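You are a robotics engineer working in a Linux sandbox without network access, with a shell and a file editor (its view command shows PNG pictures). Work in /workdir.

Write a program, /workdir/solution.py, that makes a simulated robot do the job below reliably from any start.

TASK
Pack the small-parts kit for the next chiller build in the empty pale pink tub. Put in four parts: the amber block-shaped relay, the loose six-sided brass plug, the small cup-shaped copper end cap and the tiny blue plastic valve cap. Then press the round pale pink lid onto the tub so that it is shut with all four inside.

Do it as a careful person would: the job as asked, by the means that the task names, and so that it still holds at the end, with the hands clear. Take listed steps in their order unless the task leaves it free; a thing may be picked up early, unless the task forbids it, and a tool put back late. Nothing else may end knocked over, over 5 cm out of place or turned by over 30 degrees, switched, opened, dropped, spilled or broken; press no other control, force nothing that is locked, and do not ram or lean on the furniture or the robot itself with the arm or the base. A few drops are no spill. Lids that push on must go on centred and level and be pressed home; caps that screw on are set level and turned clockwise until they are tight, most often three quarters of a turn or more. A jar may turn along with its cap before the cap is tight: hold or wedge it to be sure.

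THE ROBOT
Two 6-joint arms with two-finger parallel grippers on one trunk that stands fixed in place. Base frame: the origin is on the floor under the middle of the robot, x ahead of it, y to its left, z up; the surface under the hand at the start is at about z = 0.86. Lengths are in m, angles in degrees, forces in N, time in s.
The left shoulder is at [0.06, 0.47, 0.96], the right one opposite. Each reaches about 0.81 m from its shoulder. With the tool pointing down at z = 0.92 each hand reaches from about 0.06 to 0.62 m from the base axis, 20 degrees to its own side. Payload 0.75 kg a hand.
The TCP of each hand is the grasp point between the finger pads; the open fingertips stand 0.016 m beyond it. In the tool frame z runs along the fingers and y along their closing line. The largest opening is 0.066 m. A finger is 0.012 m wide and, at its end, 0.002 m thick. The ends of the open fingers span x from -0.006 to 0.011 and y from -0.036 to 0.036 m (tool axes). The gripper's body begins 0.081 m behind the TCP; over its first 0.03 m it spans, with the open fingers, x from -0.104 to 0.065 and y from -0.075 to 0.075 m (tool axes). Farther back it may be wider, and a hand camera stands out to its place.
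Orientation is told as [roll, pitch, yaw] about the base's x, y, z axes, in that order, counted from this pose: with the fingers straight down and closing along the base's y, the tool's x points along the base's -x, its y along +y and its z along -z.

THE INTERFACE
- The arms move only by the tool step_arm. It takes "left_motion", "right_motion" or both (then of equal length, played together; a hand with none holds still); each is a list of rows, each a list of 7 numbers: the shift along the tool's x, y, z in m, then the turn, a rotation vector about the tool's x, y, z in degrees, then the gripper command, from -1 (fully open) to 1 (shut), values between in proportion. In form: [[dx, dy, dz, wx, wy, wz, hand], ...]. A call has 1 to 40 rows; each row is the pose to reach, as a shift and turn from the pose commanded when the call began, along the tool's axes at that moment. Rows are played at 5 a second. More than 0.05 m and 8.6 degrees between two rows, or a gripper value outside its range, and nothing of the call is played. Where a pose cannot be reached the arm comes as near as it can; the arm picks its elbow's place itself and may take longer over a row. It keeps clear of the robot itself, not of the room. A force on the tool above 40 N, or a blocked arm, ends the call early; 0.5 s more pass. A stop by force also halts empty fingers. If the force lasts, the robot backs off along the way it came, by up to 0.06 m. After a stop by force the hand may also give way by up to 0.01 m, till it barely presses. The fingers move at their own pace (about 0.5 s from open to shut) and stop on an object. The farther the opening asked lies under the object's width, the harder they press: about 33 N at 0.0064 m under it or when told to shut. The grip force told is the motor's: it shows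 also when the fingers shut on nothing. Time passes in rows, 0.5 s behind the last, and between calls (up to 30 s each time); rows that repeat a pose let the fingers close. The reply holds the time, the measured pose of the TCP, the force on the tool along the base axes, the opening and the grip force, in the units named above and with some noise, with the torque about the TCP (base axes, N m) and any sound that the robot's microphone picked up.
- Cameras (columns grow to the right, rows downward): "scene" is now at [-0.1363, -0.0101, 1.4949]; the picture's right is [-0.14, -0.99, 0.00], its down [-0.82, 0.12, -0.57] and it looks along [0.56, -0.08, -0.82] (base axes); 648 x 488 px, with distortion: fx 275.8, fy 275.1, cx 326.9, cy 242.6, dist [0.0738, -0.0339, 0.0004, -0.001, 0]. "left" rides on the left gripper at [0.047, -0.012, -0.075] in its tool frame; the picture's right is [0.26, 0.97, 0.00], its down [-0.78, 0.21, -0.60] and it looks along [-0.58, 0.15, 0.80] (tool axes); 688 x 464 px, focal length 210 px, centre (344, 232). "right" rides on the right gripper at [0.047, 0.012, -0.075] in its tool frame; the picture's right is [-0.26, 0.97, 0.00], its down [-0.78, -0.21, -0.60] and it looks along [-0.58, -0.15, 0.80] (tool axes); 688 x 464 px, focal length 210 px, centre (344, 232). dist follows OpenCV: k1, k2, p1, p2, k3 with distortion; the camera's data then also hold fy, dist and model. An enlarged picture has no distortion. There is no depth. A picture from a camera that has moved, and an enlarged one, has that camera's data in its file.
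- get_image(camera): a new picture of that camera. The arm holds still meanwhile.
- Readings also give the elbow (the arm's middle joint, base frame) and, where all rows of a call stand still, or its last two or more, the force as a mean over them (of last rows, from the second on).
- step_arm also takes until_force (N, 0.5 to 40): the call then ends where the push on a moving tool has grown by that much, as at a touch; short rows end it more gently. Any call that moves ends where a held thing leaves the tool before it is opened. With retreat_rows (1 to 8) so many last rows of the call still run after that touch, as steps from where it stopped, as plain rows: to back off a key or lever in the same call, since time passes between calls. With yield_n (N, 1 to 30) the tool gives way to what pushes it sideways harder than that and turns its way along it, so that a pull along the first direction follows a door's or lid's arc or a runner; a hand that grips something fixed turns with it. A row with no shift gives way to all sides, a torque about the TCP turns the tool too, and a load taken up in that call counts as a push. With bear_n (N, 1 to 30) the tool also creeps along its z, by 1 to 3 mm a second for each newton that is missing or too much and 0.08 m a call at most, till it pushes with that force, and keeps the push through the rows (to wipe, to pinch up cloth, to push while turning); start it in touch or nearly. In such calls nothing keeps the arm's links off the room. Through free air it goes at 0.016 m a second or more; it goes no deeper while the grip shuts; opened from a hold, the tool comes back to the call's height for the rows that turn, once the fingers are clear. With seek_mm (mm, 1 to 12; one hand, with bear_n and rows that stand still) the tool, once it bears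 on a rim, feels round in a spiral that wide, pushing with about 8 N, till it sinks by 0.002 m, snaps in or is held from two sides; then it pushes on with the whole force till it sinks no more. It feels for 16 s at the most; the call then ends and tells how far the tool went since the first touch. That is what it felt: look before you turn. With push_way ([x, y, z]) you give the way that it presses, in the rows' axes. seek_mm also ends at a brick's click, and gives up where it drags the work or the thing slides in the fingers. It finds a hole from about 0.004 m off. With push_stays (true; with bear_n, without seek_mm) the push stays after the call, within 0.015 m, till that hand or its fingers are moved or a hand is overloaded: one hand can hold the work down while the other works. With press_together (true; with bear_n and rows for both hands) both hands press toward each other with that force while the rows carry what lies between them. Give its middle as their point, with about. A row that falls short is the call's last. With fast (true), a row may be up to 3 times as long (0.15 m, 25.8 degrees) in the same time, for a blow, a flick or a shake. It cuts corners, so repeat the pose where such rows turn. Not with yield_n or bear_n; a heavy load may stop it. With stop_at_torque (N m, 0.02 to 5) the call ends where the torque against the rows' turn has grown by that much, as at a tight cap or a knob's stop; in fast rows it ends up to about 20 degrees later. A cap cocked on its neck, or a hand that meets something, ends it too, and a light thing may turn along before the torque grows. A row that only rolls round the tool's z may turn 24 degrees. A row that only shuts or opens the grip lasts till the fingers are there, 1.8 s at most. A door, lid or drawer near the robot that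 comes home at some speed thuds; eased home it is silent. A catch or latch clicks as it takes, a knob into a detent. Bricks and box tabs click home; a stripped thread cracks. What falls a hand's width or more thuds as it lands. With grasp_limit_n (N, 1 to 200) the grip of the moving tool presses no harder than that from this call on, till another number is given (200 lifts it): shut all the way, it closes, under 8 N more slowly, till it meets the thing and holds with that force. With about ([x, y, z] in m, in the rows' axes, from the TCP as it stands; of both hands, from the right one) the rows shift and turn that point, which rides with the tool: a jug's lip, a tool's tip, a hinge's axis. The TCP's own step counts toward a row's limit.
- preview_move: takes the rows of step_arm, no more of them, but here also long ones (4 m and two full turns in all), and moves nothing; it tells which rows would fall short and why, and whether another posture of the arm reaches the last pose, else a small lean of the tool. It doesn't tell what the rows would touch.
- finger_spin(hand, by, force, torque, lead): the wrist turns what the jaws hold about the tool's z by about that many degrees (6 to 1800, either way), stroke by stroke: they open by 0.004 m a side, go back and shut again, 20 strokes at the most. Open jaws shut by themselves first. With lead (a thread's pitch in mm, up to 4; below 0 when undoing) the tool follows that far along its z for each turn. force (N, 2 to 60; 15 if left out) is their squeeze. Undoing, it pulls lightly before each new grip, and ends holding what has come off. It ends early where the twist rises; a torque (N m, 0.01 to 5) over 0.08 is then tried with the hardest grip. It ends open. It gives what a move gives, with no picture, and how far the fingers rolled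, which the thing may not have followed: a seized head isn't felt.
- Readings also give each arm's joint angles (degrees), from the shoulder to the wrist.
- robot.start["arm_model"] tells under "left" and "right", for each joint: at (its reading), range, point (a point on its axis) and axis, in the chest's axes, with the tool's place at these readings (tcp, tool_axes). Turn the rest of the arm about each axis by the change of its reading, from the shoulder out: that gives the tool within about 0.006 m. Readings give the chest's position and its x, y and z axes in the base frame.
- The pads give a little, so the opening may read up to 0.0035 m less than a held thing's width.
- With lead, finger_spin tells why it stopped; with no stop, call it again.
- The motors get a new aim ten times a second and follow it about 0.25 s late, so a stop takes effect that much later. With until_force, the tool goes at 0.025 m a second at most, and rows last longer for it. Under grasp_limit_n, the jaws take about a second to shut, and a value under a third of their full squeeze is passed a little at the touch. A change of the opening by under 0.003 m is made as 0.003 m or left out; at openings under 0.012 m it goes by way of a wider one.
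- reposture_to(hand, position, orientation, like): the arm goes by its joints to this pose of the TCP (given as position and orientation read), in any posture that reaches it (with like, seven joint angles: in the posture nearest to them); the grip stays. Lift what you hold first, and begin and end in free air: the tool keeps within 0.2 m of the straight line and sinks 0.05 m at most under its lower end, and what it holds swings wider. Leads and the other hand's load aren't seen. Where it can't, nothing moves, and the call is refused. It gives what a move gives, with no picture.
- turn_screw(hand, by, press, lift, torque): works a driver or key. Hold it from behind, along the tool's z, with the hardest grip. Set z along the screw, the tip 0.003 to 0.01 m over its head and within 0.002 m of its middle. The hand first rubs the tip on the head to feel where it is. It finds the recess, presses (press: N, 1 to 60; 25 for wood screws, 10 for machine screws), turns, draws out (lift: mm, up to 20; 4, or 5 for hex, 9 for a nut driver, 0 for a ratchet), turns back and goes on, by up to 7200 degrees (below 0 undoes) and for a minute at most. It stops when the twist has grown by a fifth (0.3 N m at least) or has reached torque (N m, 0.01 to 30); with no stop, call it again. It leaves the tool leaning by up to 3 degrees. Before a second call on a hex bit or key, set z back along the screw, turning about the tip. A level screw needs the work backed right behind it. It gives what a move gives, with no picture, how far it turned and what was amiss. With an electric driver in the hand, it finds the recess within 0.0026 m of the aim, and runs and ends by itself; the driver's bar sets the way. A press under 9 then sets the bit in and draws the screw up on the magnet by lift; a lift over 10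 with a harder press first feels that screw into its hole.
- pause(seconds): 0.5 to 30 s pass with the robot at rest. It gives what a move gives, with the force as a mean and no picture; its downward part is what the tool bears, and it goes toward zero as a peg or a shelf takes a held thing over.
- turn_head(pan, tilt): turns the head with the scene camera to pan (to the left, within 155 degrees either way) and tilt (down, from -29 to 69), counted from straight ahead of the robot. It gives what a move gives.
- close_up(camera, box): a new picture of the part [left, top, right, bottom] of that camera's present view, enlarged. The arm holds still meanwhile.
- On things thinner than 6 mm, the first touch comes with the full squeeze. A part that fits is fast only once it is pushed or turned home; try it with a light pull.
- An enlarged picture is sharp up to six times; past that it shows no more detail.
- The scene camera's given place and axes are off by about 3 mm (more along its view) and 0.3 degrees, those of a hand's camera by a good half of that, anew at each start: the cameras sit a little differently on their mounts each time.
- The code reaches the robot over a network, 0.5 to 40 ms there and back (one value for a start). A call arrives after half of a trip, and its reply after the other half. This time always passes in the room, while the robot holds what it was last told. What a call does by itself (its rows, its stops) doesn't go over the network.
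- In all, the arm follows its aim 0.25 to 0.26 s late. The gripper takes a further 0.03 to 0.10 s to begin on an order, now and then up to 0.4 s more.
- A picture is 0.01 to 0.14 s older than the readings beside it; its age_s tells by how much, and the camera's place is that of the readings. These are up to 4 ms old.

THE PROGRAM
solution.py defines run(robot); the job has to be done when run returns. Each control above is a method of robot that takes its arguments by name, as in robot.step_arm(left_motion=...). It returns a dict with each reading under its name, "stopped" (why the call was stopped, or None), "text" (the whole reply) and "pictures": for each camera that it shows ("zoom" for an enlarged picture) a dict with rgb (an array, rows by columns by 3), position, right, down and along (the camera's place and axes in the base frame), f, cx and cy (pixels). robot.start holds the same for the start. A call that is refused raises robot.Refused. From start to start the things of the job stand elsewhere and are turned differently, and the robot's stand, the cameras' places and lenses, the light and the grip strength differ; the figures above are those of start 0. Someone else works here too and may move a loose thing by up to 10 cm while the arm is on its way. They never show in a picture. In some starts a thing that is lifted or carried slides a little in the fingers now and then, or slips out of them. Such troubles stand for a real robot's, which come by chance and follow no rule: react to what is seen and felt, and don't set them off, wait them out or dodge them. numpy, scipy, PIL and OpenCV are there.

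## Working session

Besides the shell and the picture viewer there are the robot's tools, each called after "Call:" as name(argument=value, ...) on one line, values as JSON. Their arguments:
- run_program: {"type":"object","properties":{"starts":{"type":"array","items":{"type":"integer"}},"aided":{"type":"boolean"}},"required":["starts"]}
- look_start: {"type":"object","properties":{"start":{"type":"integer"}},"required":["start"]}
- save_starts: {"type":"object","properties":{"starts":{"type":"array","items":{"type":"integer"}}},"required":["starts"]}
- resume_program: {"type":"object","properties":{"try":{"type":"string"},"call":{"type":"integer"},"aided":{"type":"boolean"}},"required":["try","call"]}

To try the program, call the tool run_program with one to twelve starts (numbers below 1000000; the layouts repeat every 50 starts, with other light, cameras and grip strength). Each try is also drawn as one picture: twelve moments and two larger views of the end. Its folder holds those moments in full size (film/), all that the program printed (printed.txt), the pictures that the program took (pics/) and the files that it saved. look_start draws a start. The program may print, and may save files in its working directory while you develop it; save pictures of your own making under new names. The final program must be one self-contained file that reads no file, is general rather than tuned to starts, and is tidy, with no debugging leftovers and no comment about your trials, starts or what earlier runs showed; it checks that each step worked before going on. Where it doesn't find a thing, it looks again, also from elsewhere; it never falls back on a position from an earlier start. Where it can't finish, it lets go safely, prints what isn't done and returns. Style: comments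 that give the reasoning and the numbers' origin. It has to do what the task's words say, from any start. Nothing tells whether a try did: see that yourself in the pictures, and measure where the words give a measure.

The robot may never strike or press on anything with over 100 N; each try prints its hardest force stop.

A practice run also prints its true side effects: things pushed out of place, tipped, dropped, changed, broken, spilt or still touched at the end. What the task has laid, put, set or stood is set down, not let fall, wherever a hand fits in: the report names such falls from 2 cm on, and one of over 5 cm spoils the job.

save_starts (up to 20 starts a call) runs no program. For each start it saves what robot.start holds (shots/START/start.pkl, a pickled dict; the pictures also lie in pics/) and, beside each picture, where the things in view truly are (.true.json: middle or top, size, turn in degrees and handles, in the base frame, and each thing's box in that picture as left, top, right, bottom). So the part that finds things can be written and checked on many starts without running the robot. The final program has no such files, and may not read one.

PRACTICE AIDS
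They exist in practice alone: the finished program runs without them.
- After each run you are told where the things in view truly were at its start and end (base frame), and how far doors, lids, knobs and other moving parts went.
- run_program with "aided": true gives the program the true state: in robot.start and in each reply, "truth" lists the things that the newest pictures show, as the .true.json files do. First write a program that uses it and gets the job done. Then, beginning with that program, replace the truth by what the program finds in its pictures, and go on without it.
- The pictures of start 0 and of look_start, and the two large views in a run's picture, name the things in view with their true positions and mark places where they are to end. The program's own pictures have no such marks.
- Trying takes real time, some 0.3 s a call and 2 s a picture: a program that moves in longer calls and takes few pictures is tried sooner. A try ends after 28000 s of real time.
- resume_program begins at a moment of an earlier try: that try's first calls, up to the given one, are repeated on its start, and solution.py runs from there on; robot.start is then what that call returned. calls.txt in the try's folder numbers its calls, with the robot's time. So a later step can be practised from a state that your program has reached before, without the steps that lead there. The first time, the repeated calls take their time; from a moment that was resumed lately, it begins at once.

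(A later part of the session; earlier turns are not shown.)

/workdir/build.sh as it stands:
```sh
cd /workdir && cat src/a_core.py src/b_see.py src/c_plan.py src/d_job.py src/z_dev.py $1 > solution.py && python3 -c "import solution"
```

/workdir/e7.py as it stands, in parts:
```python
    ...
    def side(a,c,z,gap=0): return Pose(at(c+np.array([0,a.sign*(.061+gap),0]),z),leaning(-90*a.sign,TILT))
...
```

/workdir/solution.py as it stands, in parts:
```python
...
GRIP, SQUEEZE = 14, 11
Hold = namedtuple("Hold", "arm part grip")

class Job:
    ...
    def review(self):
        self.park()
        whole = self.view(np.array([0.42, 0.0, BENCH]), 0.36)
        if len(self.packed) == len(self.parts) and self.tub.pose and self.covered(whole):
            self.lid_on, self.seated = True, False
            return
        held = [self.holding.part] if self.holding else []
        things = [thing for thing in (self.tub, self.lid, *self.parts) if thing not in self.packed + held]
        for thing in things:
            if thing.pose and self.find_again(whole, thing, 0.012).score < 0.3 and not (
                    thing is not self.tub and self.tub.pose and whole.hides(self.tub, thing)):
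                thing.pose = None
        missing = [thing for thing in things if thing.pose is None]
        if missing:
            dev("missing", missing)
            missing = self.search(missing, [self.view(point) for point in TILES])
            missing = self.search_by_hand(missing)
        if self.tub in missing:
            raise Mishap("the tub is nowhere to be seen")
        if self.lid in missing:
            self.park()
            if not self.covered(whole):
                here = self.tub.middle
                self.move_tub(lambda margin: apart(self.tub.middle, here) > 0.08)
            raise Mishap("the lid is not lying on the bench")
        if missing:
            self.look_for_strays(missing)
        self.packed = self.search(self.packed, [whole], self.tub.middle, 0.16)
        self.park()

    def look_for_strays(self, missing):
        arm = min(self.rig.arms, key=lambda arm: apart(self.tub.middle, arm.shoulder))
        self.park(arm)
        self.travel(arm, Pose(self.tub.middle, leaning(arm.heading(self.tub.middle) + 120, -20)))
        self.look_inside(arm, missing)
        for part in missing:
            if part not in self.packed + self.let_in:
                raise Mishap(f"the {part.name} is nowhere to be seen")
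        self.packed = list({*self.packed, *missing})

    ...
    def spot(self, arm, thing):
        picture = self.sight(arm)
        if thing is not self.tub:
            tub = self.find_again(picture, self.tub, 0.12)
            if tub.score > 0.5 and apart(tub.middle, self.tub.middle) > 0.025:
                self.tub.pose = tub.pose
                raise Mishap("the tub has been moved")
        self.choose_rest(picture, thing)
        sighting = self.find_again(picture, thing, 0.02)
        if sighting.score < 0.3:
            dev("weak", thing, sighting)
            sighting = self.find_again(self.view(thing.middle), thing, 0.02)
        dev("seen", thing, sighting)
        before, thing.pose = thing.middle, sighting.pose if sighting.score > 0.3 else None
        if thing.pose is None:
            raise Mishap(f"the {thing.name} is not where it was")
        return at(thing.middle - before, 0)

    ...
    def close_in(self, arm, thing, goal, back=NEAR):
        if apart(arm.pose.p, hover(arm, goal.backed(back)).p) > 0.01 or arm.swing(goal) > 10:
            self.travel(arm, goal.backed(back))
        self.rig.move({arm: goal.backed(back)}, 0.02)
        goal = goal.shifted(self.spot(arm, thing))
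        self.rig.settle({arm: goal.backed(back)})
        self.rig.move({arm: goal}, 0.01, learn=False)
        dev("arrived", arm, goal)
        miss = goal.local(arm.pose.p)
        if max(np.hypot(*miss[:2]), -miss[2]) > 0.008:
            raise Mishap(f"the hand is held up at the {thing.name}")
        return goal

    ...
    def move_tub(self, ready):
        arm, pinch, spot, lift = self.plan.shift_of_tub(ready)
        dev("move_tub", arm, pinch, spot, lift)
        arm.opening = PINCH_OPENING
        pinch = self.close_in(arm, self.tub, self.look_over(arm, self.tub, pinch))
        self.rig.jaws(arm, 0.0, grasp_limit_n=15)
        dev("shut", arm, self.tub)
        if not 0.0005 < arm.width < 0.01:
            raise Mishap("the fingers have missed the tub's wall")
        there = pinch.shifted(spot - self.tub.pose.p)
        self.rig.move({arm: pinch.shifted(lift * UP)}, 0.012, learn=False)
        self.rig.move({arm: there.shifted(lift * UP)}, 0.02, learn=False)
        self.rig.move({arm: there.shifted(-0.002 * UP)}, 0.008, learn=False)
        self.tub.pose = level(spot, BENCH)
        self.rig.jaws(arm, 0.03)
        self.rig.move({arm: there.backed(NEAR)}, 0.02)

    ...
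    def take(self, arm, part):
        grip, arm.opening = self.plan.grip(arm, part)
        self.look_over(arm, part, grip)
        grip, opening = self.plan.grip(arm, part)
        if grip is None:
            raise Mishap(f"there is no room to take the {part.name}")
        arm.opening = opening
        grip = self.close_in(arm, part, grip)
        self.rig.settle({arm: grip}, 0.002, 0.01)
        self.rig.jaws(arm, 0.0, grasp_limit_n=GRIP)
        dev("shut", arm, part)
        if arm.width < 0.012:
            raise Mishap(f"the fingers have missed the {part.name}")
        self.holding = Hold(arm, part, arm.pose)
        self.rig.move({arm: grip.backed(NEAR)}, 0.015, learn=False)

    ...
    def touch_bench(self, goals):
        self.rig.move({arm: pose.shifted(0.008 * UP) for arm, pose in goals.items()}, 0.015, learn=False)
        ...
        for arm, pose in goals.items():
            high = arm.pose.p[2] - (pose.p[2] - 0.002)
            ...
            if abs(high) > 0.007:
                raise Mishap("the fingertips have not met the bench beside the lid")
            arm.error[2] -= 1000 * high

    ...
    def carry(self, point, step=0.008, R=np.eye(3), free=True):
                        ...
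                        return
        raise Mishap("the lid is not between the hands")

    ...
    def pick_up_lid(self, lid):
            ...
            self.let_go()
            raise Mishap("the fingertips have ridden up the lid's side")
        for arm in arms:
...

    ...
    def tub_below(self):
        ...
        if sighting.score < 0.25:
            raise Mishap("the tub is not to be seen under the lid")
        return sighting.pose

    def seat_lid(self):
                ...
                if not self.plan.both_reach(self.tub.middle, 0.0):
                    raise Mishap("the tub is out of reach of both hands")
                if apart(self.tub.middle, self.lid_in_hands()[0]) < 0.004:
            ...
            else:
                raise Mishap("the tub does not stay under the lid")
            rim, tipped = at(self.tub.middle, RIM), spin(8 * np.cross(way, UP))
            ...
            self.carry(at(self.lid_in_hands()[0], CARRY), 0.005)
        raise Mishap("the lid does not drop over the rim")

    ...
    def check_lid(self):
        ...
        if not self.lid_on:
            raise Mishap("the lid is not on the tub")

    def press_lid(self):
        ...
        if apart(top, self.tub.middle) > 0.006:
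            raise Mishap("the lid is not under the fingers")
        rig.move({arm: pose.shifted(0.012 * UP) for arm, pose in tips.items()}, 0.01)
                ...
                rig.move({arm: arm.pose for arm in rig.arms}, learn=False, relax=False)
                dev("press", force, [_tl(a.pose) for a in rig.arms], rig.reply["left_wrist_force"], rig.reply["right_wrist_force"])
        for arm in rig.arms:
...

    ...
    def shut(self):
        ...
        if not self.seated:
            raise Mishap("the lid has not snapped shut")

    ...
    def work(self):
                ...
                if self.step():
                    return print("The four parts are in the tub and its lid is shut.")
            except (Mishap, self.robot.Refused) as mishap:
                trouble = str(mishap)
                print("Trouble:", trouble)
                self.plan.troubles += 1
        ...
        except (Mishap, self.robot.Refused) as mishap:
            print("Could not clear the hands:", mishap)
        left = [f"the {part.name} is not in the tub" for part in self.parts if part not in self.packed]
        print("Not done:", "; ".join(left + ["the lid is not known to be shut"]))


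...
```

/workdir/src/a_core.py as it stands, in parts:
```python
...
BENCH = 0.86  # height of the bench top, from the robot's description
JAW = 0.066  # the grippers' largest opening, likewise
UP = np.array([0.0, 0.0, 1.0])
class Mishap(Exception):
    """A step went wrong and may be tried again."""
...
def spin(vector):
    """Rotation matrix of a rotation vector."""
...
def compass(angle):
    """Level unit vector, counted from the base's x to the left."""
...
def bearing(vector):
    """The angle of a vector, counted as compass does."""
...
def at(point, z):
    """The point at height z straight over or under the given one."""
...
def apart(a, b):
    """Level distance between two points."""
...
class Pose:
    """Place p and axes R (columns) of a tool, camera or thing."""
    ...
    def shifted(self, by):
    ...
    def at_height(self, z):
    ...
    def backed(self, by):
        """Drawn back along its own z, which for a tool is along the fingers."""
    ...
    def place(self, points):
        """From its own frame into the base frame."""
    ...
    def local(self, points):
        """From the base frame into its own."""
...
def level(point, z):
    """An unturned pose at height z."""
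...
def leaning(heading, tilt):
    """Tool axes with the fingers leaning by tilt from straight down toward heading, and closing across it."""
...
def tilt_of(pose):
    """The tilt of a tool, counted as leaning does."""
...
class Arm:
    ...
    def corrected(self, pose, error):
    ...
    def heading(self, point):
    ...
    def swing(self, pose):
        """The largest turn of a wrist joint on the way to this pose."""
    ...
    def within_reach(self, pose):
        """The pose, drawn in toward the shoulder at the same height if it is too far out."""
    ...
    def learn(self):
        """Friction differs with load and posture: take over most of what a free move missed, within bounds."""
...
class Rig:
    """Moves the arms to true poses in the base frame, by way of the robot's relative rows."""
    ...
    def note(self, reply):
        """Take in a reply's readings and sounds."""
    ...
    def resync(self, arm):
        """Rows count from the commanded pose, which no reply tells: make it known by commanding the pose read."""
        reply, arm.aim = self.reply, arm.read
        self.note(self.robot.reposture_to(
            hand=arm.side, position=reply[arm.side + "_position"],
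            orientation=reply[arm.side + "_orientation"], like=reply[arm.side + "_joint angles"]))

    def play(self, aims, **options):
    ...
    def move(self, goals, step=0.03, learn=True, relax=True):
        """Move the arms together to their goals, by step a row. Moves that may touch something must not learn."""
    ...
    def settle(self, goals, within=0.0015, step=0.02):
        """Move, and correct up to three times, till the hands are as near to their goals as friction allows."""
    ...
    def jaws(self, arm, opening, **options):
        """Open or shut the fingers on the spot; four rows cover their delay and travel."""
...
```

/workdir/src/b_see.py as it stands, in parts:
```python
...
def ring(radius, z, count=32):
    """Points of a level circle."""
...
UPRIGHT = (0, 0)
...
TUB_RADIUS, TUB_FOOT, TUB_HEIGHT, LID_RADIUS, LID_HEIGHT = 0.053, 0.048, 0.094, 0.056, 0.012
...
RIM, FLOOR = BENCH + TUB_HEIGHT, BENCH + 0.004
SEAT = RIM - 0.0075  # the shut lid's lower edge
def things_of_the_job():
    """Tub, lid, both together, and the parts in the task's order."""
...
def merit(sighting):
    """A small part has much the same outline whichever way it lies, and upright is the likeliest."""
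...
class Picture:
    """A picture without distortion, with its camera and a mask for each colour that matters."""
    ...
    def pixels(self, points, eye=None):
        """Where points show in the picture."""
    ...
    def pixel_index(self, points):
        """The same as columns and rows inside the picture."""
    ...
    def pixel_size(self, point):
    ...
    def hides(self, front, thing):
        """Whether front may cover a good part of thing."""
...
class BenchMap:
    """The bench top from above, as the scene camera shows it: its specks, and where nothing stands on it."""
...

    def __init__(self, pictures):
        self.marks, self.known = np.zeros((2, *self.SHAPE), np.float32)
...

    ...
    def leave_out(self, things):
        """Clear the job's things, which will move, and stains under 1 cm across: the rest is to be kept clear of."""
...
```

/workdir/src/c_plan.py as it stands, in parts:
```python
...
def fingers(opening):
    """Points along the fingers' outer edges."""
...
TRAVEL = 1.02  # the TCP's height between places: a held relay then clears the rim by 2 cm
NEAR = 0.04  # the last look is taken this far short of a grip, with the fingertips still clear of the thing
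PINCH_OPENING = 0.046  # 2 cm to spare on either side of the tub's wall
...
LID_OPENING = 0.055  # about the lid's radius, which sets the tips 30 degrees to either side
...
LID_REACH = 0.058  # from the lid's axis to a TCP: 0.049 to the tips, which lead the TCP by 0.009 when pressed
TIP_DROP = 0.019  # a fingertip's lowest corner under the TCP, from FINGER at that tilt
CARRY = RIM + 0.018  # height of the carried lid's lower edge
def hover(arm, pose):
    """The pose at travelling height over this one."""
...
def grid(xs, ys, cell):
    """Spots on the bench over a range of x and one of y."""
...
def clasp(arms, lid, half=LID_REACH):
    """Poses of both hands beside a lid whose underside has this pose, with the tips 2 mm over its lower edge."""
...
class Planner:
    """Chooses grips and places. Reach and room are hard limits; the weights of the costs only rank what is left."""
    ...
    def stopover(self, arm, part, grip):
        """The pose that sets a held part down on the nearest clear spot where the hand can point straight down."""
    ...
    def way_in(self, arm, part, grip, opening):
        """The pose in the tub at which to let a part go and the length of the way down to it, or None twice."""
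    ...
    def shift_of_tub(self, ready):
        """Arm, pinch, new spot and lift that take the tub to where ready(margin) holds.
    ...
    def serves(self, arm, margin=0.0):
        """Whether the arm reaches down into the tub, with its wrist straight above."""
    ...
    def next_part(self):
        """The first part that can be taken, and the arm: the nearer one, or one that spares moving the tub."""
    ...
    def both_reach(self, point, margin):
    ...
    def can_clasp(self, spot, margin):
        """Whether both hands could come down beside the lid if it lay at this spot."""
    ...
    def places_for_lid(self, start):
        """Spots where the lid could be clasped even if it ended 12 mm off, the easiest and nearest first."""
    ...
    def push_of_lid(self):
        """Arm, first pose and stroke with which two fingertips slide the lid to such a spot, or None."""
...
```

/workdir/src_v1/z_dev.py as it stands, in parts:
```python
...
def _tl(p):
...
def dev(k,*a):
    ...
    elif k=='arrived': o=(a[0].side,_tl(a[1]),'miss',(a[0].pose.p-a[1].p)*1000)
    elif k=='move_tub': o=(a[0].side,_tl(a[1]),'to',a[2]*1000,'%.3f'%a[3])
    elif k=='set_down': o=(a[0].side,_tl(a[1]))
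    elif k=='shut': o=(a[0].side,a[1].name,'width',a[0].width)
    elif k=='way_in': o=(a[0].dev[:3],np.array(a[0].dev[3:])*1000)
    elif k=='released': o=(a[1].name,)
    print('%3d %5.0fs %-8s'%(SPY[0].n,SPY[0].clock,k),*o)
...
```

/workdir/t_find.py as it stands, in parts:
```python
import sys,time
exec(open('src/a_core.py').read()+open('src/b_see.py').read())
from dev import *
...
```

```bash
cd /workdir && python3 - <<'E'
p='src/a_core.py'; s=open(p).read()
old='''        self.note(self.robot.reposture_to(
            hand=arm.side, position=reply[arm.side + "_position"],
            orientation=reply[arm.side + "_orientation"], like=reply[arm.side + "_joint angles"]))
'''
new='''        with suppress(self.robot.Refused):  # the two then stay some millimetres apart, which learn() makes up for
            self.note(self.robot.reposture_to(
                hand=arm.side, position=reply[arm.side + "_position"],
                orientation=reply[arm.side + "_orientation"], like=reply[arm.side + "_joint angles"]))
'''
assert old in s; open(p,'w').write(s.replace(old,new))
E
cat > src/d_job.py <<'E'


# ---------------------------------------------------------------------------------------------------- the job

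# Middles of overlapping enlarged views that together cover the bench map.
TILES = [np.array([x, y, BENCH]) for x in (0.28, 0.43, 0.58) for y in (-0.33, -0.11, 0.11, 0.33)]
GRIP = 14  # ample for parts of some ten grams, and under half the full squeeze, for the sake of the thin caps
SQUEEZE = 11  # of each hand on the lid: enough to outweigh the joints' friction
EMPTY = 0.012  # fingers nearer together than this hold no part; the thinnest is 0.017 across

Hold = namedtuple("Hold", "arm part grip")


class Job:
    def __init__(self, robot):
        self.robot, self.rig = robot, Rig(robot)
        self.tub, self.lid, self.shut_tub, *self.parts = things_of_the_job()
        self.plan = Planner(self.rig.arms, self.tub, self.lid, self.parts)
        self.scene = self.bench = None  # the scene camera's whole view, and the map made from it
        self.holding = None
        self.let_in, self.packed = [], []  # parts let go in the tub, and parts known to lie there
        self.areas = {}  # of each colour in the tub, when a part was last counted
        self.lid_from = None  # where the lid was last picked up
        self.lid_on = self.seated = False  # it is on the tub; it is also centred, with its skirt over the rim

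    # ---- looking

    def view(self, point, half=0.17):
        """The scene camera's enlarged view of a point and so far to either side of it."""
        (u, v), w = self.scene.pixels(point), half / self.scene.pixel_size(point)
        box = [int(u - w), int(v - 0.75 * w), int(u + w), int(v + 0.75 * w)]
        return Picture(self.robot.close_up(camera="scene", box=box)["pictures"]["zoom"])

    def sight(self, arm):
        """A picture of the hand's camera. It also tells where the hand truly is, which changes with posture."""
        picture = Picture(self.robot.get_image(camera=arm.side)["pictures"][arm.side])
        mount = Pose(arm.read.local(picture.eye.p), arm.read.R.T @ picture.eye.R)

        def eye(error):
            tool = arm.corrected(arm.read, error)
            return Pose(tool.place(mount.p), tool.R @ mount.R)

        error = self.bench.place(picture, eye, arm.error)
        dev("sight", arm, error, self.bench)
        if error is not None:
            arm.error = error
        picture.eye = eye(arm.error)
        return picture

    def find(self, picture, thing, rest, near=None, within=0.0):
        """Picture.find, allowing for the tub wherever it may stand in front."""
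        eye, behind = picture.eye.p, None
        if self.tub.pose and thing is not self.tub:
            if near is None or np.linalg.norm(near - eye) >= np.linalg.norm(self.tub.middle - eye):
                behind = self.tub.points
        return picture.find(thing, rest, near, within, behind)

    def find_again(self, picture, thing, within):
        return self.find(picture, thing, thing.rest, thing.middle, within)

    def search(self, things, pictures, *area):
        """Look for things, however they lie, in these pictures; return those whose place is still unknown."""
        for thing in things:
            found = [self.find(picture, thing, rest, *area) for picture in pictures for rest in thing.rests]
            best = max(found, key=merit)
            dev("seen" if best.score > thing.sure else "weak", thing, best)
            if best.score > thing.sure:
                thing.pose, thing.rest = best.pose, best.rest
                thing.rivals = [rival for rival in found
                                if rival.score > 0.3 and apart(rival.middle, best.middle) < 0.025]
        return [thing for thing in things if thing.pose is None]

    def search_by_hand(self, missing):
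        """The same from above, with the hands' cameras, which see behind the tub and the clutter."""
        for arm, (x, y) in product(self.rig.arms, ((0.5, 0.05), (0.3, 0.0), (0.5, 0.25))):
            if missing:
                point = np.array([x, y * arm.sign, TRAVEL + 0.02])
                self.park(arm)
                self.travel(arm, Pose(point, leaning(arm.heading(point), 0)))
                missing = self.search(missing, [self.sight(arm)])
        return missing

    def survey(self):
        """Map the bench, find the things, and learn each hand's error."""
        self.park()
        self.rig.note(self.robot.turn_head(pan=0, tilt=48))  # at the middle of the map; the head then stays
        self.scene = Picture(self.robot.get_image(camera="scene")["pictures"]["scene"])
        tiles, things = [self.view(point) for point in TILES], [self.tub, self.lid, *self.parts]
        missing = self.search(things, tiles)
        self.bench = BenchMap(tiles)
        for arm, (x, y) in product(self.rig.arms, ((0.32, 0.27), (0.38, 0.2))):
            if not arm.error.any():
                point = np.array([x, y * arm.sign, TRAVEL])
                self.rig.move({arm: Pose(point, leaning(arm.heading(point), -15))})
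                missing = self.search(missing, [self.sight(arm)])
        self.search_by_hand(missing)
        self.bench.leave_out([thing for thing in things if thing.pose])
        self.plan.bench = self.bench

    def review(self):
        """Check with the hands out of the way that all is where it is thought to be, and find what is not."""
        self.park()
        whole = self.view(np.array([0.42, 0.0, BENCH]), 0.36)
        if len(self.packed) == len(self.parts) and self.tub.pose and self.covered(whole):
            self.lid_on, self.seated = True, False  # it has slipped from the hands onto the tub
            return
        held = [self.holding.part] if self.holding else []
        things = [thing for thing in (self.tub, self.lid, *self.parts) if thing not in self.packed + held]
        for thing in things:
            # Where a thing is expected, a third of its outline will do.
            if thing.pose and self.find_again(whole, thing, 0.012).score < 0.3 and not (
                    thing is not self.tub and self.tub.pose and whole.hides(self.tub, thing)):
                thing.pose = None
        missing = [thing for thing in things if thing.pose is None]
        if missing:
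            dev("missing", missing)
            missing = self.search(missing, [self.view(point) for point in TILES])
            missing = self.search_by_hand(missing)
        if self.tub in missing:
            raise Mishap("the tub is nowhere to be seen")
        if self.lid in missing:
            self.park()
            if not self.covered(whole):  # it may lean on the tub, and lies down when that is taken away
                here = self.tub.middle
                self.move_tub(lambda margin: apart(self.tub.middle, here) > 0.08)
            raise Mishap("the lid is not lying on the bench")
        if missing:
            self.look_for_strays(missing)
        # A part that shows on the bench round the tub is not packed after all.
        self.packed = self.search(self.packed, [whole], self.tub.middle, 0.16)
        self.park()

    def look_for_strays(self, missing):
        """Parts that are nowhere on the bench may have slipped into the tub, or lie there under the others."""
        arm = min(self.rig.arms, key=lambda arm: apart(self.tub.middle, arm.shoulder))
        self.park(arm)
        self.travel(arm, Pose(self.tub.middle, leaning(arm.heading(self.tub.middle) + 120, -20)))
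        self.look_inside(arm, missing)
        for part in missing:
            if part not in self.packed + self.let_in:
                raise Mishap(f"the {part.name} is nowhere to be seen")
        self.packed = list({*self.packed, *missing})

    def look_inside(self, arm, parts):
        """From over the tub, note where its floor is taken, and count those parts whose colour has grown there."""
        picture = self.sight(arm)
        floor = np.array([at(spot, 0) for spot in grid((-0.044, 0.044), (-0.044, 0.044), 0.002)])
        floor = floor[np.linalg.norm(floor, axis=1) < 0.045]
        u, v = picture.pixel_index(at(self.tub.middle, FLOOR + 0.02) + floor)  # at the height of the parts' tops
        filled = {part.colour: floor[picture.masks[part.colour][v, u] > 0] for part in self.parts}
        areas = {colour: len(spots) * 0.002 ** 2 for colour, spots in filled.items()}
        self.plan.filled = np.vstack([*filled.values(), filled["yellow"]])  # the tall relay counts double
        dev("colours", {k: round(v * 1e6) for k, v in areas.items()})
        # A square centimetre is a third of what the smallest part shows from above.
        new = [part for part in parts if areas[part.colour] > self.areas.get(part.colour, 0) + 1e-4]
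        if new:
            self.packed, self.areas = self.packed + new, areas

    def choose_rest(self, picture, thing):
        """Settle how a part lies: only the right way puts it at the same place in a second view."""
        def agreement(first):
            second = self.find(picture, thing, first.rest, first.middle, 0.02)
            return merit(first) + merit(second) - (apart(first.middle, second.middle) / 0.01 if second.pose else 2)

        firsts = [max(rivals, key=merit) for rivals in (
            [rival for rival in thing.rivals if rival.rest == rest] for rest in thing.rests) if rivals]
        if len(firsts) > 1:
            _, thing.pose, thing.rest, _ = max(firsts, key=agreement)
        thing.rivals = []

    def spot(self, arm, thing):
        """Locate a thing anew from the hand that is about to touch it, and return by how much its place changes.

        Someone may have moved it, or moved the tub into the hand's way, by up to 10 cm.
        """
        picture = self.sight(arm)
        if thing is not self.tub:
            tub = self.find_again(picture, self.tub, 0.12)
            if tub.score > 0.5 and apart(tub.middle, self.tub.middle) > 0.025:
                self.tub.pose = tub.pose
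                raise Mishap("the tub has been moved")
        self.choose_rest(picture, thing)
        sighting = self.find_again(picture, thing, 0.02)
        if sighting.score < 0.3:  # a finger may hide it
            dev("weak", thing, sighting)
            sighting = self.find_again(self.view(thing.middle), thing, 0.02)
        dev("seen", thing, sighting)
        before, thing.pose = thing.middle, sighting.pose if sighting.score > 0.3 else None
        if thing.pose is None:
            raise Mishap(f"the {thing.name} is not where it was")
        return at(thing.middle - before, 0)

    # ---- getting about

    def rise(self, arms):
        low = {arm: hover(arm, arm.pose) for arm in arms if arm.pose.p[2] < TRAVEL - 0.015}
        if low:
            self.rig.move(low)

    def travel(self, arm, pose):
        """Go up, then across to over a pose."""
        self.rise([arm])
        self.rig.move({arm: hover(arm, pose)}, 0.04)

    def park(self, *but):
        """Take the hands in front of their shoulders, out of each other's way and of the scene camera's view."""
        goals = {arm: Pose([0.3, 0.5 * arm.sign, 1.08], leaning(-30 * arm.sign, 0))
                 for arm in self.rig.arms if arm not in but}
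        goals = {arm: goal for arm, goal in goals.items() if np.linalg.norm(goal.p - arm.pose.p) > 0.03}
        if goals:
            self.rise(goals)
            self.rig.move(goals, 0.045, learn=False)

    def look_over(self, arm, thing, goal, back=NEAR):
        """Look from above before coming down; return the goal as shifted with the thing."""
        self.travel(arm, goal.backed(back))
        return goal.shifted(self.spot(arm, thing))

    def close_in(self, arm, thing, goal, back=NEAR):
        """Come down to short of the goal, look once more, and go in along the fingers; return the goal as shifted."""
        if apart(arm.pose.p, hover(arm, goal.backed(back)).p) > 0.01 or arm.swing(goal) > 10:
            self.travel(arm, goal.backed(back))
        self.rig.move({arm: goal.backed(back)}, 0.02)
        goal = goal.shifted(self.spot(arm, thing))
        self.rig.settle({arm: goal.backed(back)})
        self.rig.move({arm: goal}, 0.01, learn=False)
        dev("arrived", arm, goal)
        miss = goal.local(arm.pose.p)
        if max(np.hypot(*miss[:2]), -miss[2]) > 0.008:  # more than friction explains
            raise Mishap(f"the hand is held up at the {thing.name}")
        return goal

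    # ---- the tub

    def move_tub(self, ready):
        """Lift the tub by its wall and set it down where ready(margin) holds."""
        arm, pinch, spot, lift = self.plan.shift_of_tub(ready)
        dev("move_tub", arm, pinch, spot, lift)
        arm.opening = PINCH_OPENING
        pinch = self.close_in(arm, self.tub, self.look_over(arm, self.tub, pinch))
        self.rig.jaws(arm, 0.0, grasp_limit_n=GRIP + 1)
        dev("shut", arm, self.tub)
        if not 0.0005 < arm.width < 0.01:  # the wall is 0.0035 thick
            raise Mishap("the fingers have missed the tub's wall")
        there = pinch.shifted(spot - self.tub.pose.p)
        self.rig.move({arm: pinch.shifted(lift * UP)}, 0.012, learn=False)
        self.rig.move({arm: there.shifted(lift * UP)}, 0.02, learn=False)
        self.rig.move({arm: there.shifted(-0.002 * UP)}, 0.008, learn=False)  # a little more, to be sure it stands
        self.tub.pose = level(spot, BENCH)
        self.rig.jaws(arm, 0.03)
        self.rig.move({arm: there.backed(NEAR)}, 0.02)

    # ---- the parts

    def take(self, arm, part):
        """Grip a part and lift it. The grip is chosen again after the look from above, which shows its turn better."""
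        grip, arm.opening = self.plan.grip(arm, part)
        self.look_over(arm, part, grip)
        grip, opening = self.plan.grip(arm, part)
        if grip is None:
            raise Mishap(f"there is no room to take the {part.name}")
        arm.opening = opening
        grip = self.close_in(arm, part, grip)
        self.rig.settle({arm: grip}, 0.002, 0.01)
        self.rig.jaws(arm, 0.0, grasp_limit_n=GRIP)
        dev("shut", arm, part)
        if arm.width < EMPTY:
            raise Mishap(f"the fingers have missed the {part.name}")
        self.holding = Hold(arm, part, arm.pose)
        self.rig.move({arm: grip.backed(NEAR)}, 0.015, learn=False)

    def lower(self, arm, goal, left):
        """Go the last of the way in short steps, and stop where the held part meets something.

        The force reading is mostly friction; a hand that stays 3 mm over its aim is the finer sign.
        """
        for pose in map(goal.backed, np.linspace(left, 0, 2 + int(left / 0.009))[1:]):
            self.rig.move({arm: pose}, 0.005, learn=False)
            dev("arrived", arm, pose)
            if arm.pose.p[2] - pose.p[2] > 0.003:
                break

    def set_down(self):
        """Set the held part on the bench."""
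        arm, part, grip = self.holding
        there = self.plan.stopover(arm, part, grip)
        dev("set_down", arm, there)
        self.travel(arm, there.backed(NEAR))
        self.rig.move({arm: there.backed(NEAR)}, 0.02)
        self.sight(arm)
        self.rig.move({arm: there.backed(0.008)}, 0.01, learn=False)
        self.lower(arm, there.shifted(-0.002 * UP), 0.008)
        self.rig.jaws(arm, arm.width + 0.02)
        part.pose = Pose(at(there.place(grip.local(part.pose.p)), part.pose.p[2]), there.R @ grip.R.T @ part.pose.R)
        self.holding = None
        self.rig.move({arm: there.backed(NEAR)}, 0.02)

    def put_in(self):
        """Lower the held part into the tub, let it go and see that it is there."""
        arm, part, grip = self.holding
        opening = arm.width + 0.005  # just free of the part, as there is little room to open in the tub
        inside, back = self.plan.way_in(arm, part, grip, opening)
        if inside is None:  # not with this grip: take it anew from a better spot
            self.set_down()
            return
        dev("way_in", self.plan)
        inside = self.look_over(arm, self.tub, inside, back)
        # Below the height of the relay, the tallest part, it may meet what is in the tub already.
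        left = max(FLOOR + 0.046 - inside.place(grip.local(part.points))[:, 2].min(), 0)
        inside = self.close_in(arm, self.tub, inside.backed(left), back - left).backed(-left)
        self.lower(arm, inside, left)
        self.rig.jaws(arm, opening)
        self.holding, part.pose = None, None
        self.let_in.append(part)
        dev("released", self, part)
        self.rig.move({arm: arm.pose.backed(0.022)}, 0.01, learn=False)
        self.rig.jaws(arm, opening + 0.01)  # higher up there is room to free a part that has wedged
        self.rig.move({arm: inside.backed(back)}, 0.015, learn=False)
        self.rig.jaws(arm, JAW)
        self.look_inside(arm, [part])

    def pack(self):
        """One step with the next part: make the tub ready for it, bring it nearer, or put it in."""
        if not self.holding:
            arm, part = self.plan.next_part()

            def ready(margin):
                return self.plan.serves(arm, margin) and self.plan.grip(arm, part)[0]

            if not ready(0):
                self.move_tub(ready)
                return
            self.take(arm, part)
        arm, part, grip = self.holding
        # At the end of its reach a hand gets the relay only aslant or by its long side, and could not stand it
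        # at the tub's wall so.
        if part.big and (tilt_of(grip) > 15 or arm.width > 0.029) and apart(part.middle, arm.shoulder) > 0.54:
            self.set_down()
        else:
            self.put_in()

    # ---- the lid

    def touch_bench(self, goals):
        """Feel for the bench under poses that are 2 mm over it: a lid 12 mm high needs a truer height than sight's."""
        self.rig.move({arm: pose.shifted(0.008 * UP) for arm, pose in goals.items()}, 0.015, learn=False)
        self.rig.move({arm: pose.shifted(-0.011 * UP) for arm, pose in goals.items()}, 0.005, learn=False)
        for arm, pose in goals.items():
            high = arm.pose.p[2] - (pose.p[2] - 0.002)
            dev("touch", arm.side, round(high * 1000, 1))
            if abs(high) > 0.007:  # in the air, or on top of the lid
                raise Mishap("the fingertips have not met the bench beside the lid")
            arm.error[2] -= 1000 * high

    def push_lid(self, arm, first, way):
        """Slide the lid along the bench. The stroke begins 2 cm behind it."""
        dev("push", arm.side, _tl(first), way * 1000)
        arm.opening = LID_OPENING
        first = self.look_over(arm, self.lid, first.shifted(0.012 * UP))
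        first = self.close_in(arm, self.lid, first).shifted(-0.012 * UP)
        self.touch_bench({arm: first})
        self.rig.move({arm: first}, 0.005, learn=False)
        self.rig.move({arm: first.shifted(way)}, 0.012, learn=False)
        ahead = compass(bearing(way))
        self.lid.pose = self.lid.pose.shifted(way - 0.02 * ahead)
        self.rig.move({arm: first.shifted(way - 0.015 * ahead + 0.015 * UP)}, 0.015, learn=False)

    def lid_in_hands(self):
        """The middle of the held lid's underside, and half the distance between the hands."""
        left, right = (arm.pose.p for arm in self.rig.arms)
        return (left + right) / 2 - (TIP_DROP + 0.002) * UP, np.linalg.norm(left - right) / 2

    def lid_is_held(self):
        """Hands that squeeze come together unless the lid is between them."""
        return self.rig.left.force[1] < 0 and abs(self.lid_in_hands()[1] - LID_REACH) < 0.007

    def carry(self, point, step=0.008, R=np.eye(3), free=True):
        """Take the lid's underside to a pose, keeping up the squeeze; free tells that it touches nothing there."""
        for _ in range(3):
            if self.lid_is_held():
                with suppress(Mishap):  # squeeze and friction together may pass for an overload
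                    self.rig.move(clasp(self.rig.arms, Pose(point, R), self.lid_in_hands()[1]), step, free, False)
                    dev("carry", point * 1000, "miss", (self.lid_in_hands()[0] - point) * 1000, (self.rig.left.pose.p - self.rig.right.pose.p) * 1000)
                    if self.lid_is_held():
                        return
        raise Mishap("the lid is not between the hands")

    def hands_beside(self, lid):
        """Take both hands over the places 4 cm to either side of the lid."""
        for arm in self.rig.arms:
            arm.opening = LID_OPENING
        goals = clasp(self.rig.arms, lid, LID_REACH + 0.04)
        self.rig.move({arm: hover(arm, pose) for arm, pose in goals.items()}, 0.04)

    def pick_up_lid(self, lid, sink):
        """Close in on the lid, squeeze and lift it.

        Fingertips that lean tend to climb its side, so they are aimed too low by sink, to bear on what it lies on.
        """
        arms, z = self.rig.arms, lid.p[2] + TIP_DROP
        self.lid_from = lid.p
        self.rig.move(clasp(arms, lid.shifted(-(sink + 0.001) * UP), LID_REACH - 0.002), 0.005, learn=False)
        for arm in arms:
            arm.force = np.array([0.0, -SQUEEZE * arm.sign, 0.0])
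        self.rig.move({arm: arm.pose.at_height(z - sink) for arm in arms}, learn=False)
        dev("tips", [round(1000 * (arm.pose.p[2] - z), 1) for arm in arms])
        if max(arm.pose.p[2] for arm in arms) > z + 0.008 - sink:
            self.let_go()
            raise Mishap("the fingertips have ridden up the lid's side")
        for arm in arms:  # from here on the hands' heights count from the lid, so that it is carried level
            arm.error[2] -= 1000 * (arm.pose.p[2] - z - 0.002)
        start = self.lid_in_hands()[0]
        for height in np.linspace(lid.p[2], CARRY, 2 + int((CARRY - lid.p[2]) / 0.03))[1:]:
            self.carry(at(start, height))

    def let_go(self):
        """End the squeeze and draw the hands apart."""
        for arm in self.rig.arms:
            arm.force, arm.opening = np.zeros(3), LID_OPENING + 0.004
        self.rig.move({arm: arm.pose.shifted([0, 0.02 * arm.sign, 0]) for arm in self.rig.arms}, 0.008, learn=False)

    def lay_down(self):
        """Lay the held lid where it can be clasped again, or else back where it was."""
        spot = (self.plan.places_for_lid(self.lid_from) + [self.lid_from])[0]
        self.carry(at(self.lid_in_hands()[0], CARRY))
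        self.carry(at(spot, CARRY))
        self.carry(spot - 0.003 * UP, free=False)
        self.let_go()
        self.lid.pose = level(spot, BENCH)

    def tub_below(self):
        """The tub's pose, from what the carried lid leaves in view of it."""
        under = self.lid_in_hands()[0]
        picture = self.view(at(self.tub.middle, BENCH + 0.06), 0.2)
        sighting = picture.find(self.tub, UPRIGHT, self.tub.middle, 0.13, level(under, under[2]).place(self.lid.shape))
        dev("seen", self.tub, sighting)
        if sighting.score < 0.25:  # its foot and sides are about 0.4 of the outline
            raise Mishap("the tub is not to be seen under the lid")
        return sighting.pose

    def seat_lid(self):
        """Get the lid's skirt over the rim, which it fits more closely than the hands can aim.

        The lid is tipped, comes down with its low edge 7 mm outside the rim, and is drawn across till that edge
        hooks the rim and takes the tub along. It is then centred, and is lowered level. If it stays on top of the
        rim, the same is done from another side.
        """
        for way in map(compass, (0, 180, 90, 270)):
            for _ in range(4):
                self.tub.pose = self.tub_below()
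                if not self.plan.both_reach(self.tub.middle, 0.0):
                    raise Mishap("the tub is out of reach of both hands")
                if apart(self.tub.middle, self.lid_in_hands()[0]) < 0.004:
                    break
                self.carry(at(self.tub.middle, CARRY))
            else:
                raise Mishap("the tub does not stay under the lid")
            # 8 degrees lower the edge by 8 mm, the skirt's depth.
            rim, tipped = at(self.tub.middle, RIM), spin(8 * np.cross(way, UP))
            self.carry(rim - 0.007 * way + 0.014 * UP, 0.005, tipped)
            self.carry(rim - 0.007 * way + 0.008 * UP, 0.003, tipped)
            for along, up, R in ((-0.007, 0.002, tipped), (0.008, 0.002, tipped),
                                 (0.008, -0.004, np.eye(3)), (0.007, -0.010, np.eye(3))):
                self.carry(rim + along * way + up * UP, 0.003, R, free=False)
            if self.snapped() or self.lid_in_hands()[0][2] < RIM - 0.003:
                self.tub.pose, self.lid_on, self.seated = level(self.lid_in_hands()[0], BENCH), True, True
                self.jog_lid()
                return
            self.carry(at(self.lid_in_hands()[0], CARRY), 0.005)
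        raise Mishap("the lid does not drop over the rim")

    def jog_lid(self):
        """Let the lid go and nudge it from either side, so that a skirt that still rests on the rim drops."""
        held = {arm: arm.pose for arm in self.rig.arms}
        self.let_go()
        for arm, push in zip(self.rig.arms, (0.004, 0.002)):
            for out in (-push, 0.02):
                self.rig.move({arm: held[arm].shifted([0, out * arm.sign, -0.001])}, 0.006, learn=False)
            dev("jog", arm.side)

    def put_lid_on(self):
        """One step with the lid: bring the tub or the lid within reach of both hands, or carry the lid over."""
        plan = self.plan

        def ready(margin):
            return plan.both_reach(self.tub.middle, margin) and (
                plan.can_clasp(self.lid.middle, 0.0) or plan.push_of_lid())

        way = ready(0.005)
        if not way:
            self.move_tub(ready)
        elif not plan.can_clasp(self.lid.middle, 0.0):
            self.push_lid(*way)
        else:
            self.hands_beside(self.lid.pose)
            self.spot(self.rig.left, self.lid)
            self.rig.move(clasp(self.rig.arms, self.lid.pose.shifted(0.06 * UP), LID_REACH + 0.03), 0.02)
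            for arm in self.rig.arms:
                self.spot(arm, self.lid)
            self.touch_bench(clasp(self.rig.arms, self.lid.pose, LID_REACH + 0.02))
            self.pick_up_lid(self.lid.pose, 0.004)
            self.seat_lid()

    def snapped(self):
        """The snap is the only sure sign: a lid that lies loose is just 2 mm higher than one that is shut."""
        return "snap" in self.rig.heard

    def covered(self, picture):
        """Whether the tub's mouth shows the lit top of the lid; the shaded inside has half the bench's brightness."""
        u, v = picture.pixel_index(at(self.tub.middle, RIM) + ring(0.015, 0))
        return picture.masks["pink"][v, u].mean() > 0.8 and np.median(picture.light[v, u]) > -0.35

    def check_lid(self):
        """See that the lid is on the tub and where they stand; return how well they match a shut tub."""
        picture = self.view(self.tub.middle, 0.2)
        sighting = picture.find(self.shut_tub, UPRIGHT, self.tub.middle, 0.13)
        dev("seen", self.shut_tub, sighting)
        # A lid that lies askew spoils the fit, so then only a clear move of the tub is believed.
        if sighting.score > 0.3 and (self.seated or apart(sighting.middle, self.tub.middle) > 0.012):
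            self.tub.pose = sighting.pose
        self.lid_on = self.covered(picture)
        if not self.lid_on:
            raise Mishap("the lid is not on the tub")
        return sighting.score

    def press_lid(self):
        """Press the lid level, with four fingertips round its middle, harder and harder till it snaps."""
        rig = self.rig
        for arm in rig.arms:
            arm.opening = 0.04
        top = at(self.tub.middle, SEAT + LID_HEIGHT + TIP_DROP)
        # The tips land well inside the rim; so near together, the hands have to lean apart more.
        tips = {arm: Pose(top + [0, 0.042 * arm.sign, 0], leaning(-90 * arm.sign, 40)) for arm in rig.arms}
        clear = {arm: pose.shifted([0, 0.015 * arm.sign, 0.04]) for arm, pose in tips.items()}
        self.rise(rig.arms)
        rig.move(clear)
        match = self.check_lid()
        if apart(top, self.tub.middle) > 0.006:
            self.seated = match > 0.6  # the tub has been moved, or else the lid lies askew
            raise Mishap("the lid is not under the fingers")
        rig.move({arm: pose.shifted(0.012 * UP) for arm, pose in tips.items()}, 0.01)
        rig.move({arm: pose.shifted(-0.004 * UP) for arm, pose in tips.items()}, 0.004, learn=False)
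        # A push fit takes 45 N at most. Twice 29 is more, and each hand stays under its stop at 40.
        for force in (7, 12, 17, 22, 26, 29):
            if not self.snapped():
                for arm in rig.arms:
                    arm.force = -force * UP
                rig.move({arm: arm.pose for arm in rig.arms}, learn=False, relax=False)
                dev("press", force, [_tl(a.pose) for a in rig.arms], rig.reply["left_wrist_force"], rig.reply["right_wrist_force"])
        for arm in rig.arms:
            arm.force = np.zeros(3)
        rig.move(clear, 0.01, learn=False)

    def reseat_lid(self):
        """Lift a lid that lies on the tub but is not centred, and seat it again."""
        lid = level(self.tub.middle, RIM - 0.003)  # with one side sunk in, it lies about halfway to its seat
        self.hands_beside(lid)
        for arm in self.rig.arms:
            self.sight(arm)
        self.rig.settle(clasp(self.rig.arms, lid.shifted(-0.001 * UP), LID_REACH + 0.04))
        self.pick_up_lid(lid, 0.0)
        self.lid_on = apart(self.tub_below().p, self.tub.middle) > 0.01  # a tub that has come along seems farther
        if self.lid_on:
            self.carry(lid.p - 0.003 * UP, 0.004, free=False)
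            self.let_go()
        else:
            self.seat_lid()

    def shut(self):
        """One step with the lid on the tub. True once it has snapped and is still seen there, with the hands clear."""
        if self.snapped():
            self.park()
        self.check_lid()
        if self.snapped():
            return True
        if not self.seated:
            self.reseat_lid()
        self.press_lid()
        self.seated = self.snapped()
        if not self.seated:
            raise Mishap("the lid has not snapped shut")
        return False

    # ---- the whole

    def step(self):
        """Do what comes next as things stand; True when the job is done."""
        if self.plan.bench is None:
            self.survey()
        if not self.lid_on:
            self.review()
        if self.lid_on:
            return self.shut()
        if len(self.packed) < len(self.parts):
            self.pack()
        else:
            self.rig.heard = ""
            self.put_lid_on()
        return False

    def recover(self):
        """After a mishap: lay the lid down, keep a part that is still held, and back out along the fingers."""
        if self.lid_is_held():
            self.lay_down()
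        for arm in self.rig.arms:
            arm.force = np.zeros(3)
            if self.holding and arm is self.holding.arm and arm.width < EMPTY:
                self.holding.part.pose, self.holding = None, None
            if arm.opening == 0 and not self.holding:
                self.rig.jaws(arm, 0.03)
            if arm.pose.p[2] < TRAVEL - 0.015:
                inside = self.tub.pose and apart(arm.pose.p, self.tub.middle) < 0.04
                back = RIM + 0.05 - arm.pose.p[2] if inside else NEAR
                self.rig.move({arm: arm.within_reach(arm.pose.backed(back))}, 0.015, learn=False)
        self.park()
        for arm in self.rig.arms:
            self.rig.resync(arm)

    def leave_off(self):
        """Set down what is held, take the hands clear, and say what is not done."""
        try:
            self.recover()
            if self.holding:
                self.set_down()
            self.park()
        except Exception as fault:
            print("Could not clear the hands:", fault)
        left = [f"the {part.name} is not in the tub" for part in self.parts if part not in self.packed]
        print("Not done:", "; ".join(left + ["the lid is not known to be shut"]))

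    def work(self):
        """Step on till the job is done, for up to three times the steps that it takes, and through ten troubles."""
        troubled = False
        for _ in range(50):
            try:
                if troubled:
                    self.recover()
                    troubled = False
                if self.step():
                    print("The four parts are in the tub and its lid is shut.")
                    return
            except Exception as fault:  # a mishap, a refused call or a useless picture: none may strand the hands
                print("Trouble:", fault)
                troubled = True
                self.plan.troubles += 1
                if self.plan.troubles > 10:
                    break
        self.leave_off()


def run(robot):
    Job(robot).work()
E
cat > final.sh <<'E'
#!/bin/sh
# the delivered file: the sources without the development lines
cd /workdir && cat src/a_core.py src/b_see.py src/c_plan.py src/d_job.py | grep -v '^ *dev(' | grep -v '^ *self\.dev = ' > solution.py && python3 -c "import solution" && grep -n 'dev\b' solution.py; awk 'length>120{print FILENAME": "FNR" too long"}' solution.py; wc solution.py
E
cat >> src/z_dev.py <<'E'
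import sys,traceback
_p=print
def print(*a):
    if a and a[0]=='Trouble:' and not isinstance(a[1],Mishap): builtins.print('UNEXPECTED',traceback.format_exc()[-600:])
    _p(*a)
E
sh final.sh; python3 -m pyflakes solution.py 2>&1 | head
python3 - <<'E'
import ast,difflib
def funcs(d):
    src=''.join(open(f'/workdir/{d}/{n}.py').read() for n in('a_core','b_see','c_plan','d_job')); t=ast.parse(src); out={}
    def strip(n):
        if isinstance(n,(ast.FunctionDef,ast.ClassDef,ast.Module)) and n.body and isinstance(n.body[0],ast.Expr) and isinstance(getattr(n.body[0],'value',None),ast.Constant): n.body=n.body[1:] or [ast.Pass()]
    for n in ast.walk(t): strip(n)
    for n in t.body:
        if isinstance(n,ast.ClassDef):
            for m in n.body: out[n.name+'.'+getattr(m,'name',ast.unparse(m)[:12])]=ast.unparse(m)
        else: out[getattr(n,'name',ast.unparse(n)[:14])]=ast.unparse(n)
    return out
a,b=funcs('src_v1'),funcs('src')
for k in sorted(set(a)|set(b)):
    if a.get(k)!=b.get(k):
        d=[l[:150] for l in difflib.unified_diff([x.strip() for x in a.get(k,'').splitlines()],[x.strip() for x in b.get(k,'').splitlines()],lineterm='',n=0) if not l.startswith(('---','+++','@@'))]
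        print('##',k,len(d))
E
```

```text
 1531 10241 80704 solution.py
python3.13: No module named pyflakes
## Arm.__init__ 3
## BenchMap.__init__ 1
## BenchMap.place 5
## CARRY = RIM +  1
## EMPTY = 0.012 1
## GRIP = 14 1
## GRIP, SQUEEZE  1
## Job.__init__ 8
## Job.check_lid 1
## Job.find 2
## Job.lay_down 4
## Job.leave_off 5
## Job.move_tub 2
## Job.pack 3
## Job.pick_up_lid 9
## Job.press_lid 8
## Job.put_in 3
## Job.put_lid_on 12
## Job.recover 2
## Job.reseat_lid 6
## Job.seat_lid 3
## Job.shut 1
## Job.step 8
## Job.take 2
## Job.work 20
## LID_OPENING =  1
## LID_REACH = 0. 1
## LID_TILT = 28 1
## LID_TILT, LID_ 1
## NEAR = 0.04 1
## Picture.find 6
## Planner.__init__ 3
## Planner.grip 2
## Planner.places_for_lid 4
## Planner.push_of_lid 3
## RIM, FLOOR = ( 1
## RIM, FLOOR, SE 1
## Rig.__init__ 2
## Rig.move 4
## Rig.play 9
## Rig.resync 1
## SEAT = RIM - 0 1
## SQUEEZE = 11 1
## TIP_DROP = 0.0 1
## TRAVEL = 1.02 1
## TRAVEL, NEAR,  1
## Thing.__init__ 3
## leaning 4
```

```bash
cd /workdir && sh build.sh && tail -5 solution.py && df -h . | tail -1
```

```text
import sys,traceback
_p=print
def print(*a):
    if a and a[0]=='Trouble:' and not isinstance(a[1],Mishap): builtins.print('UNEXPECTED',traceback.format_exc()[-600:])
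    _p(*a)
/dev/vda        252G  6.0G   76G   8% /
```

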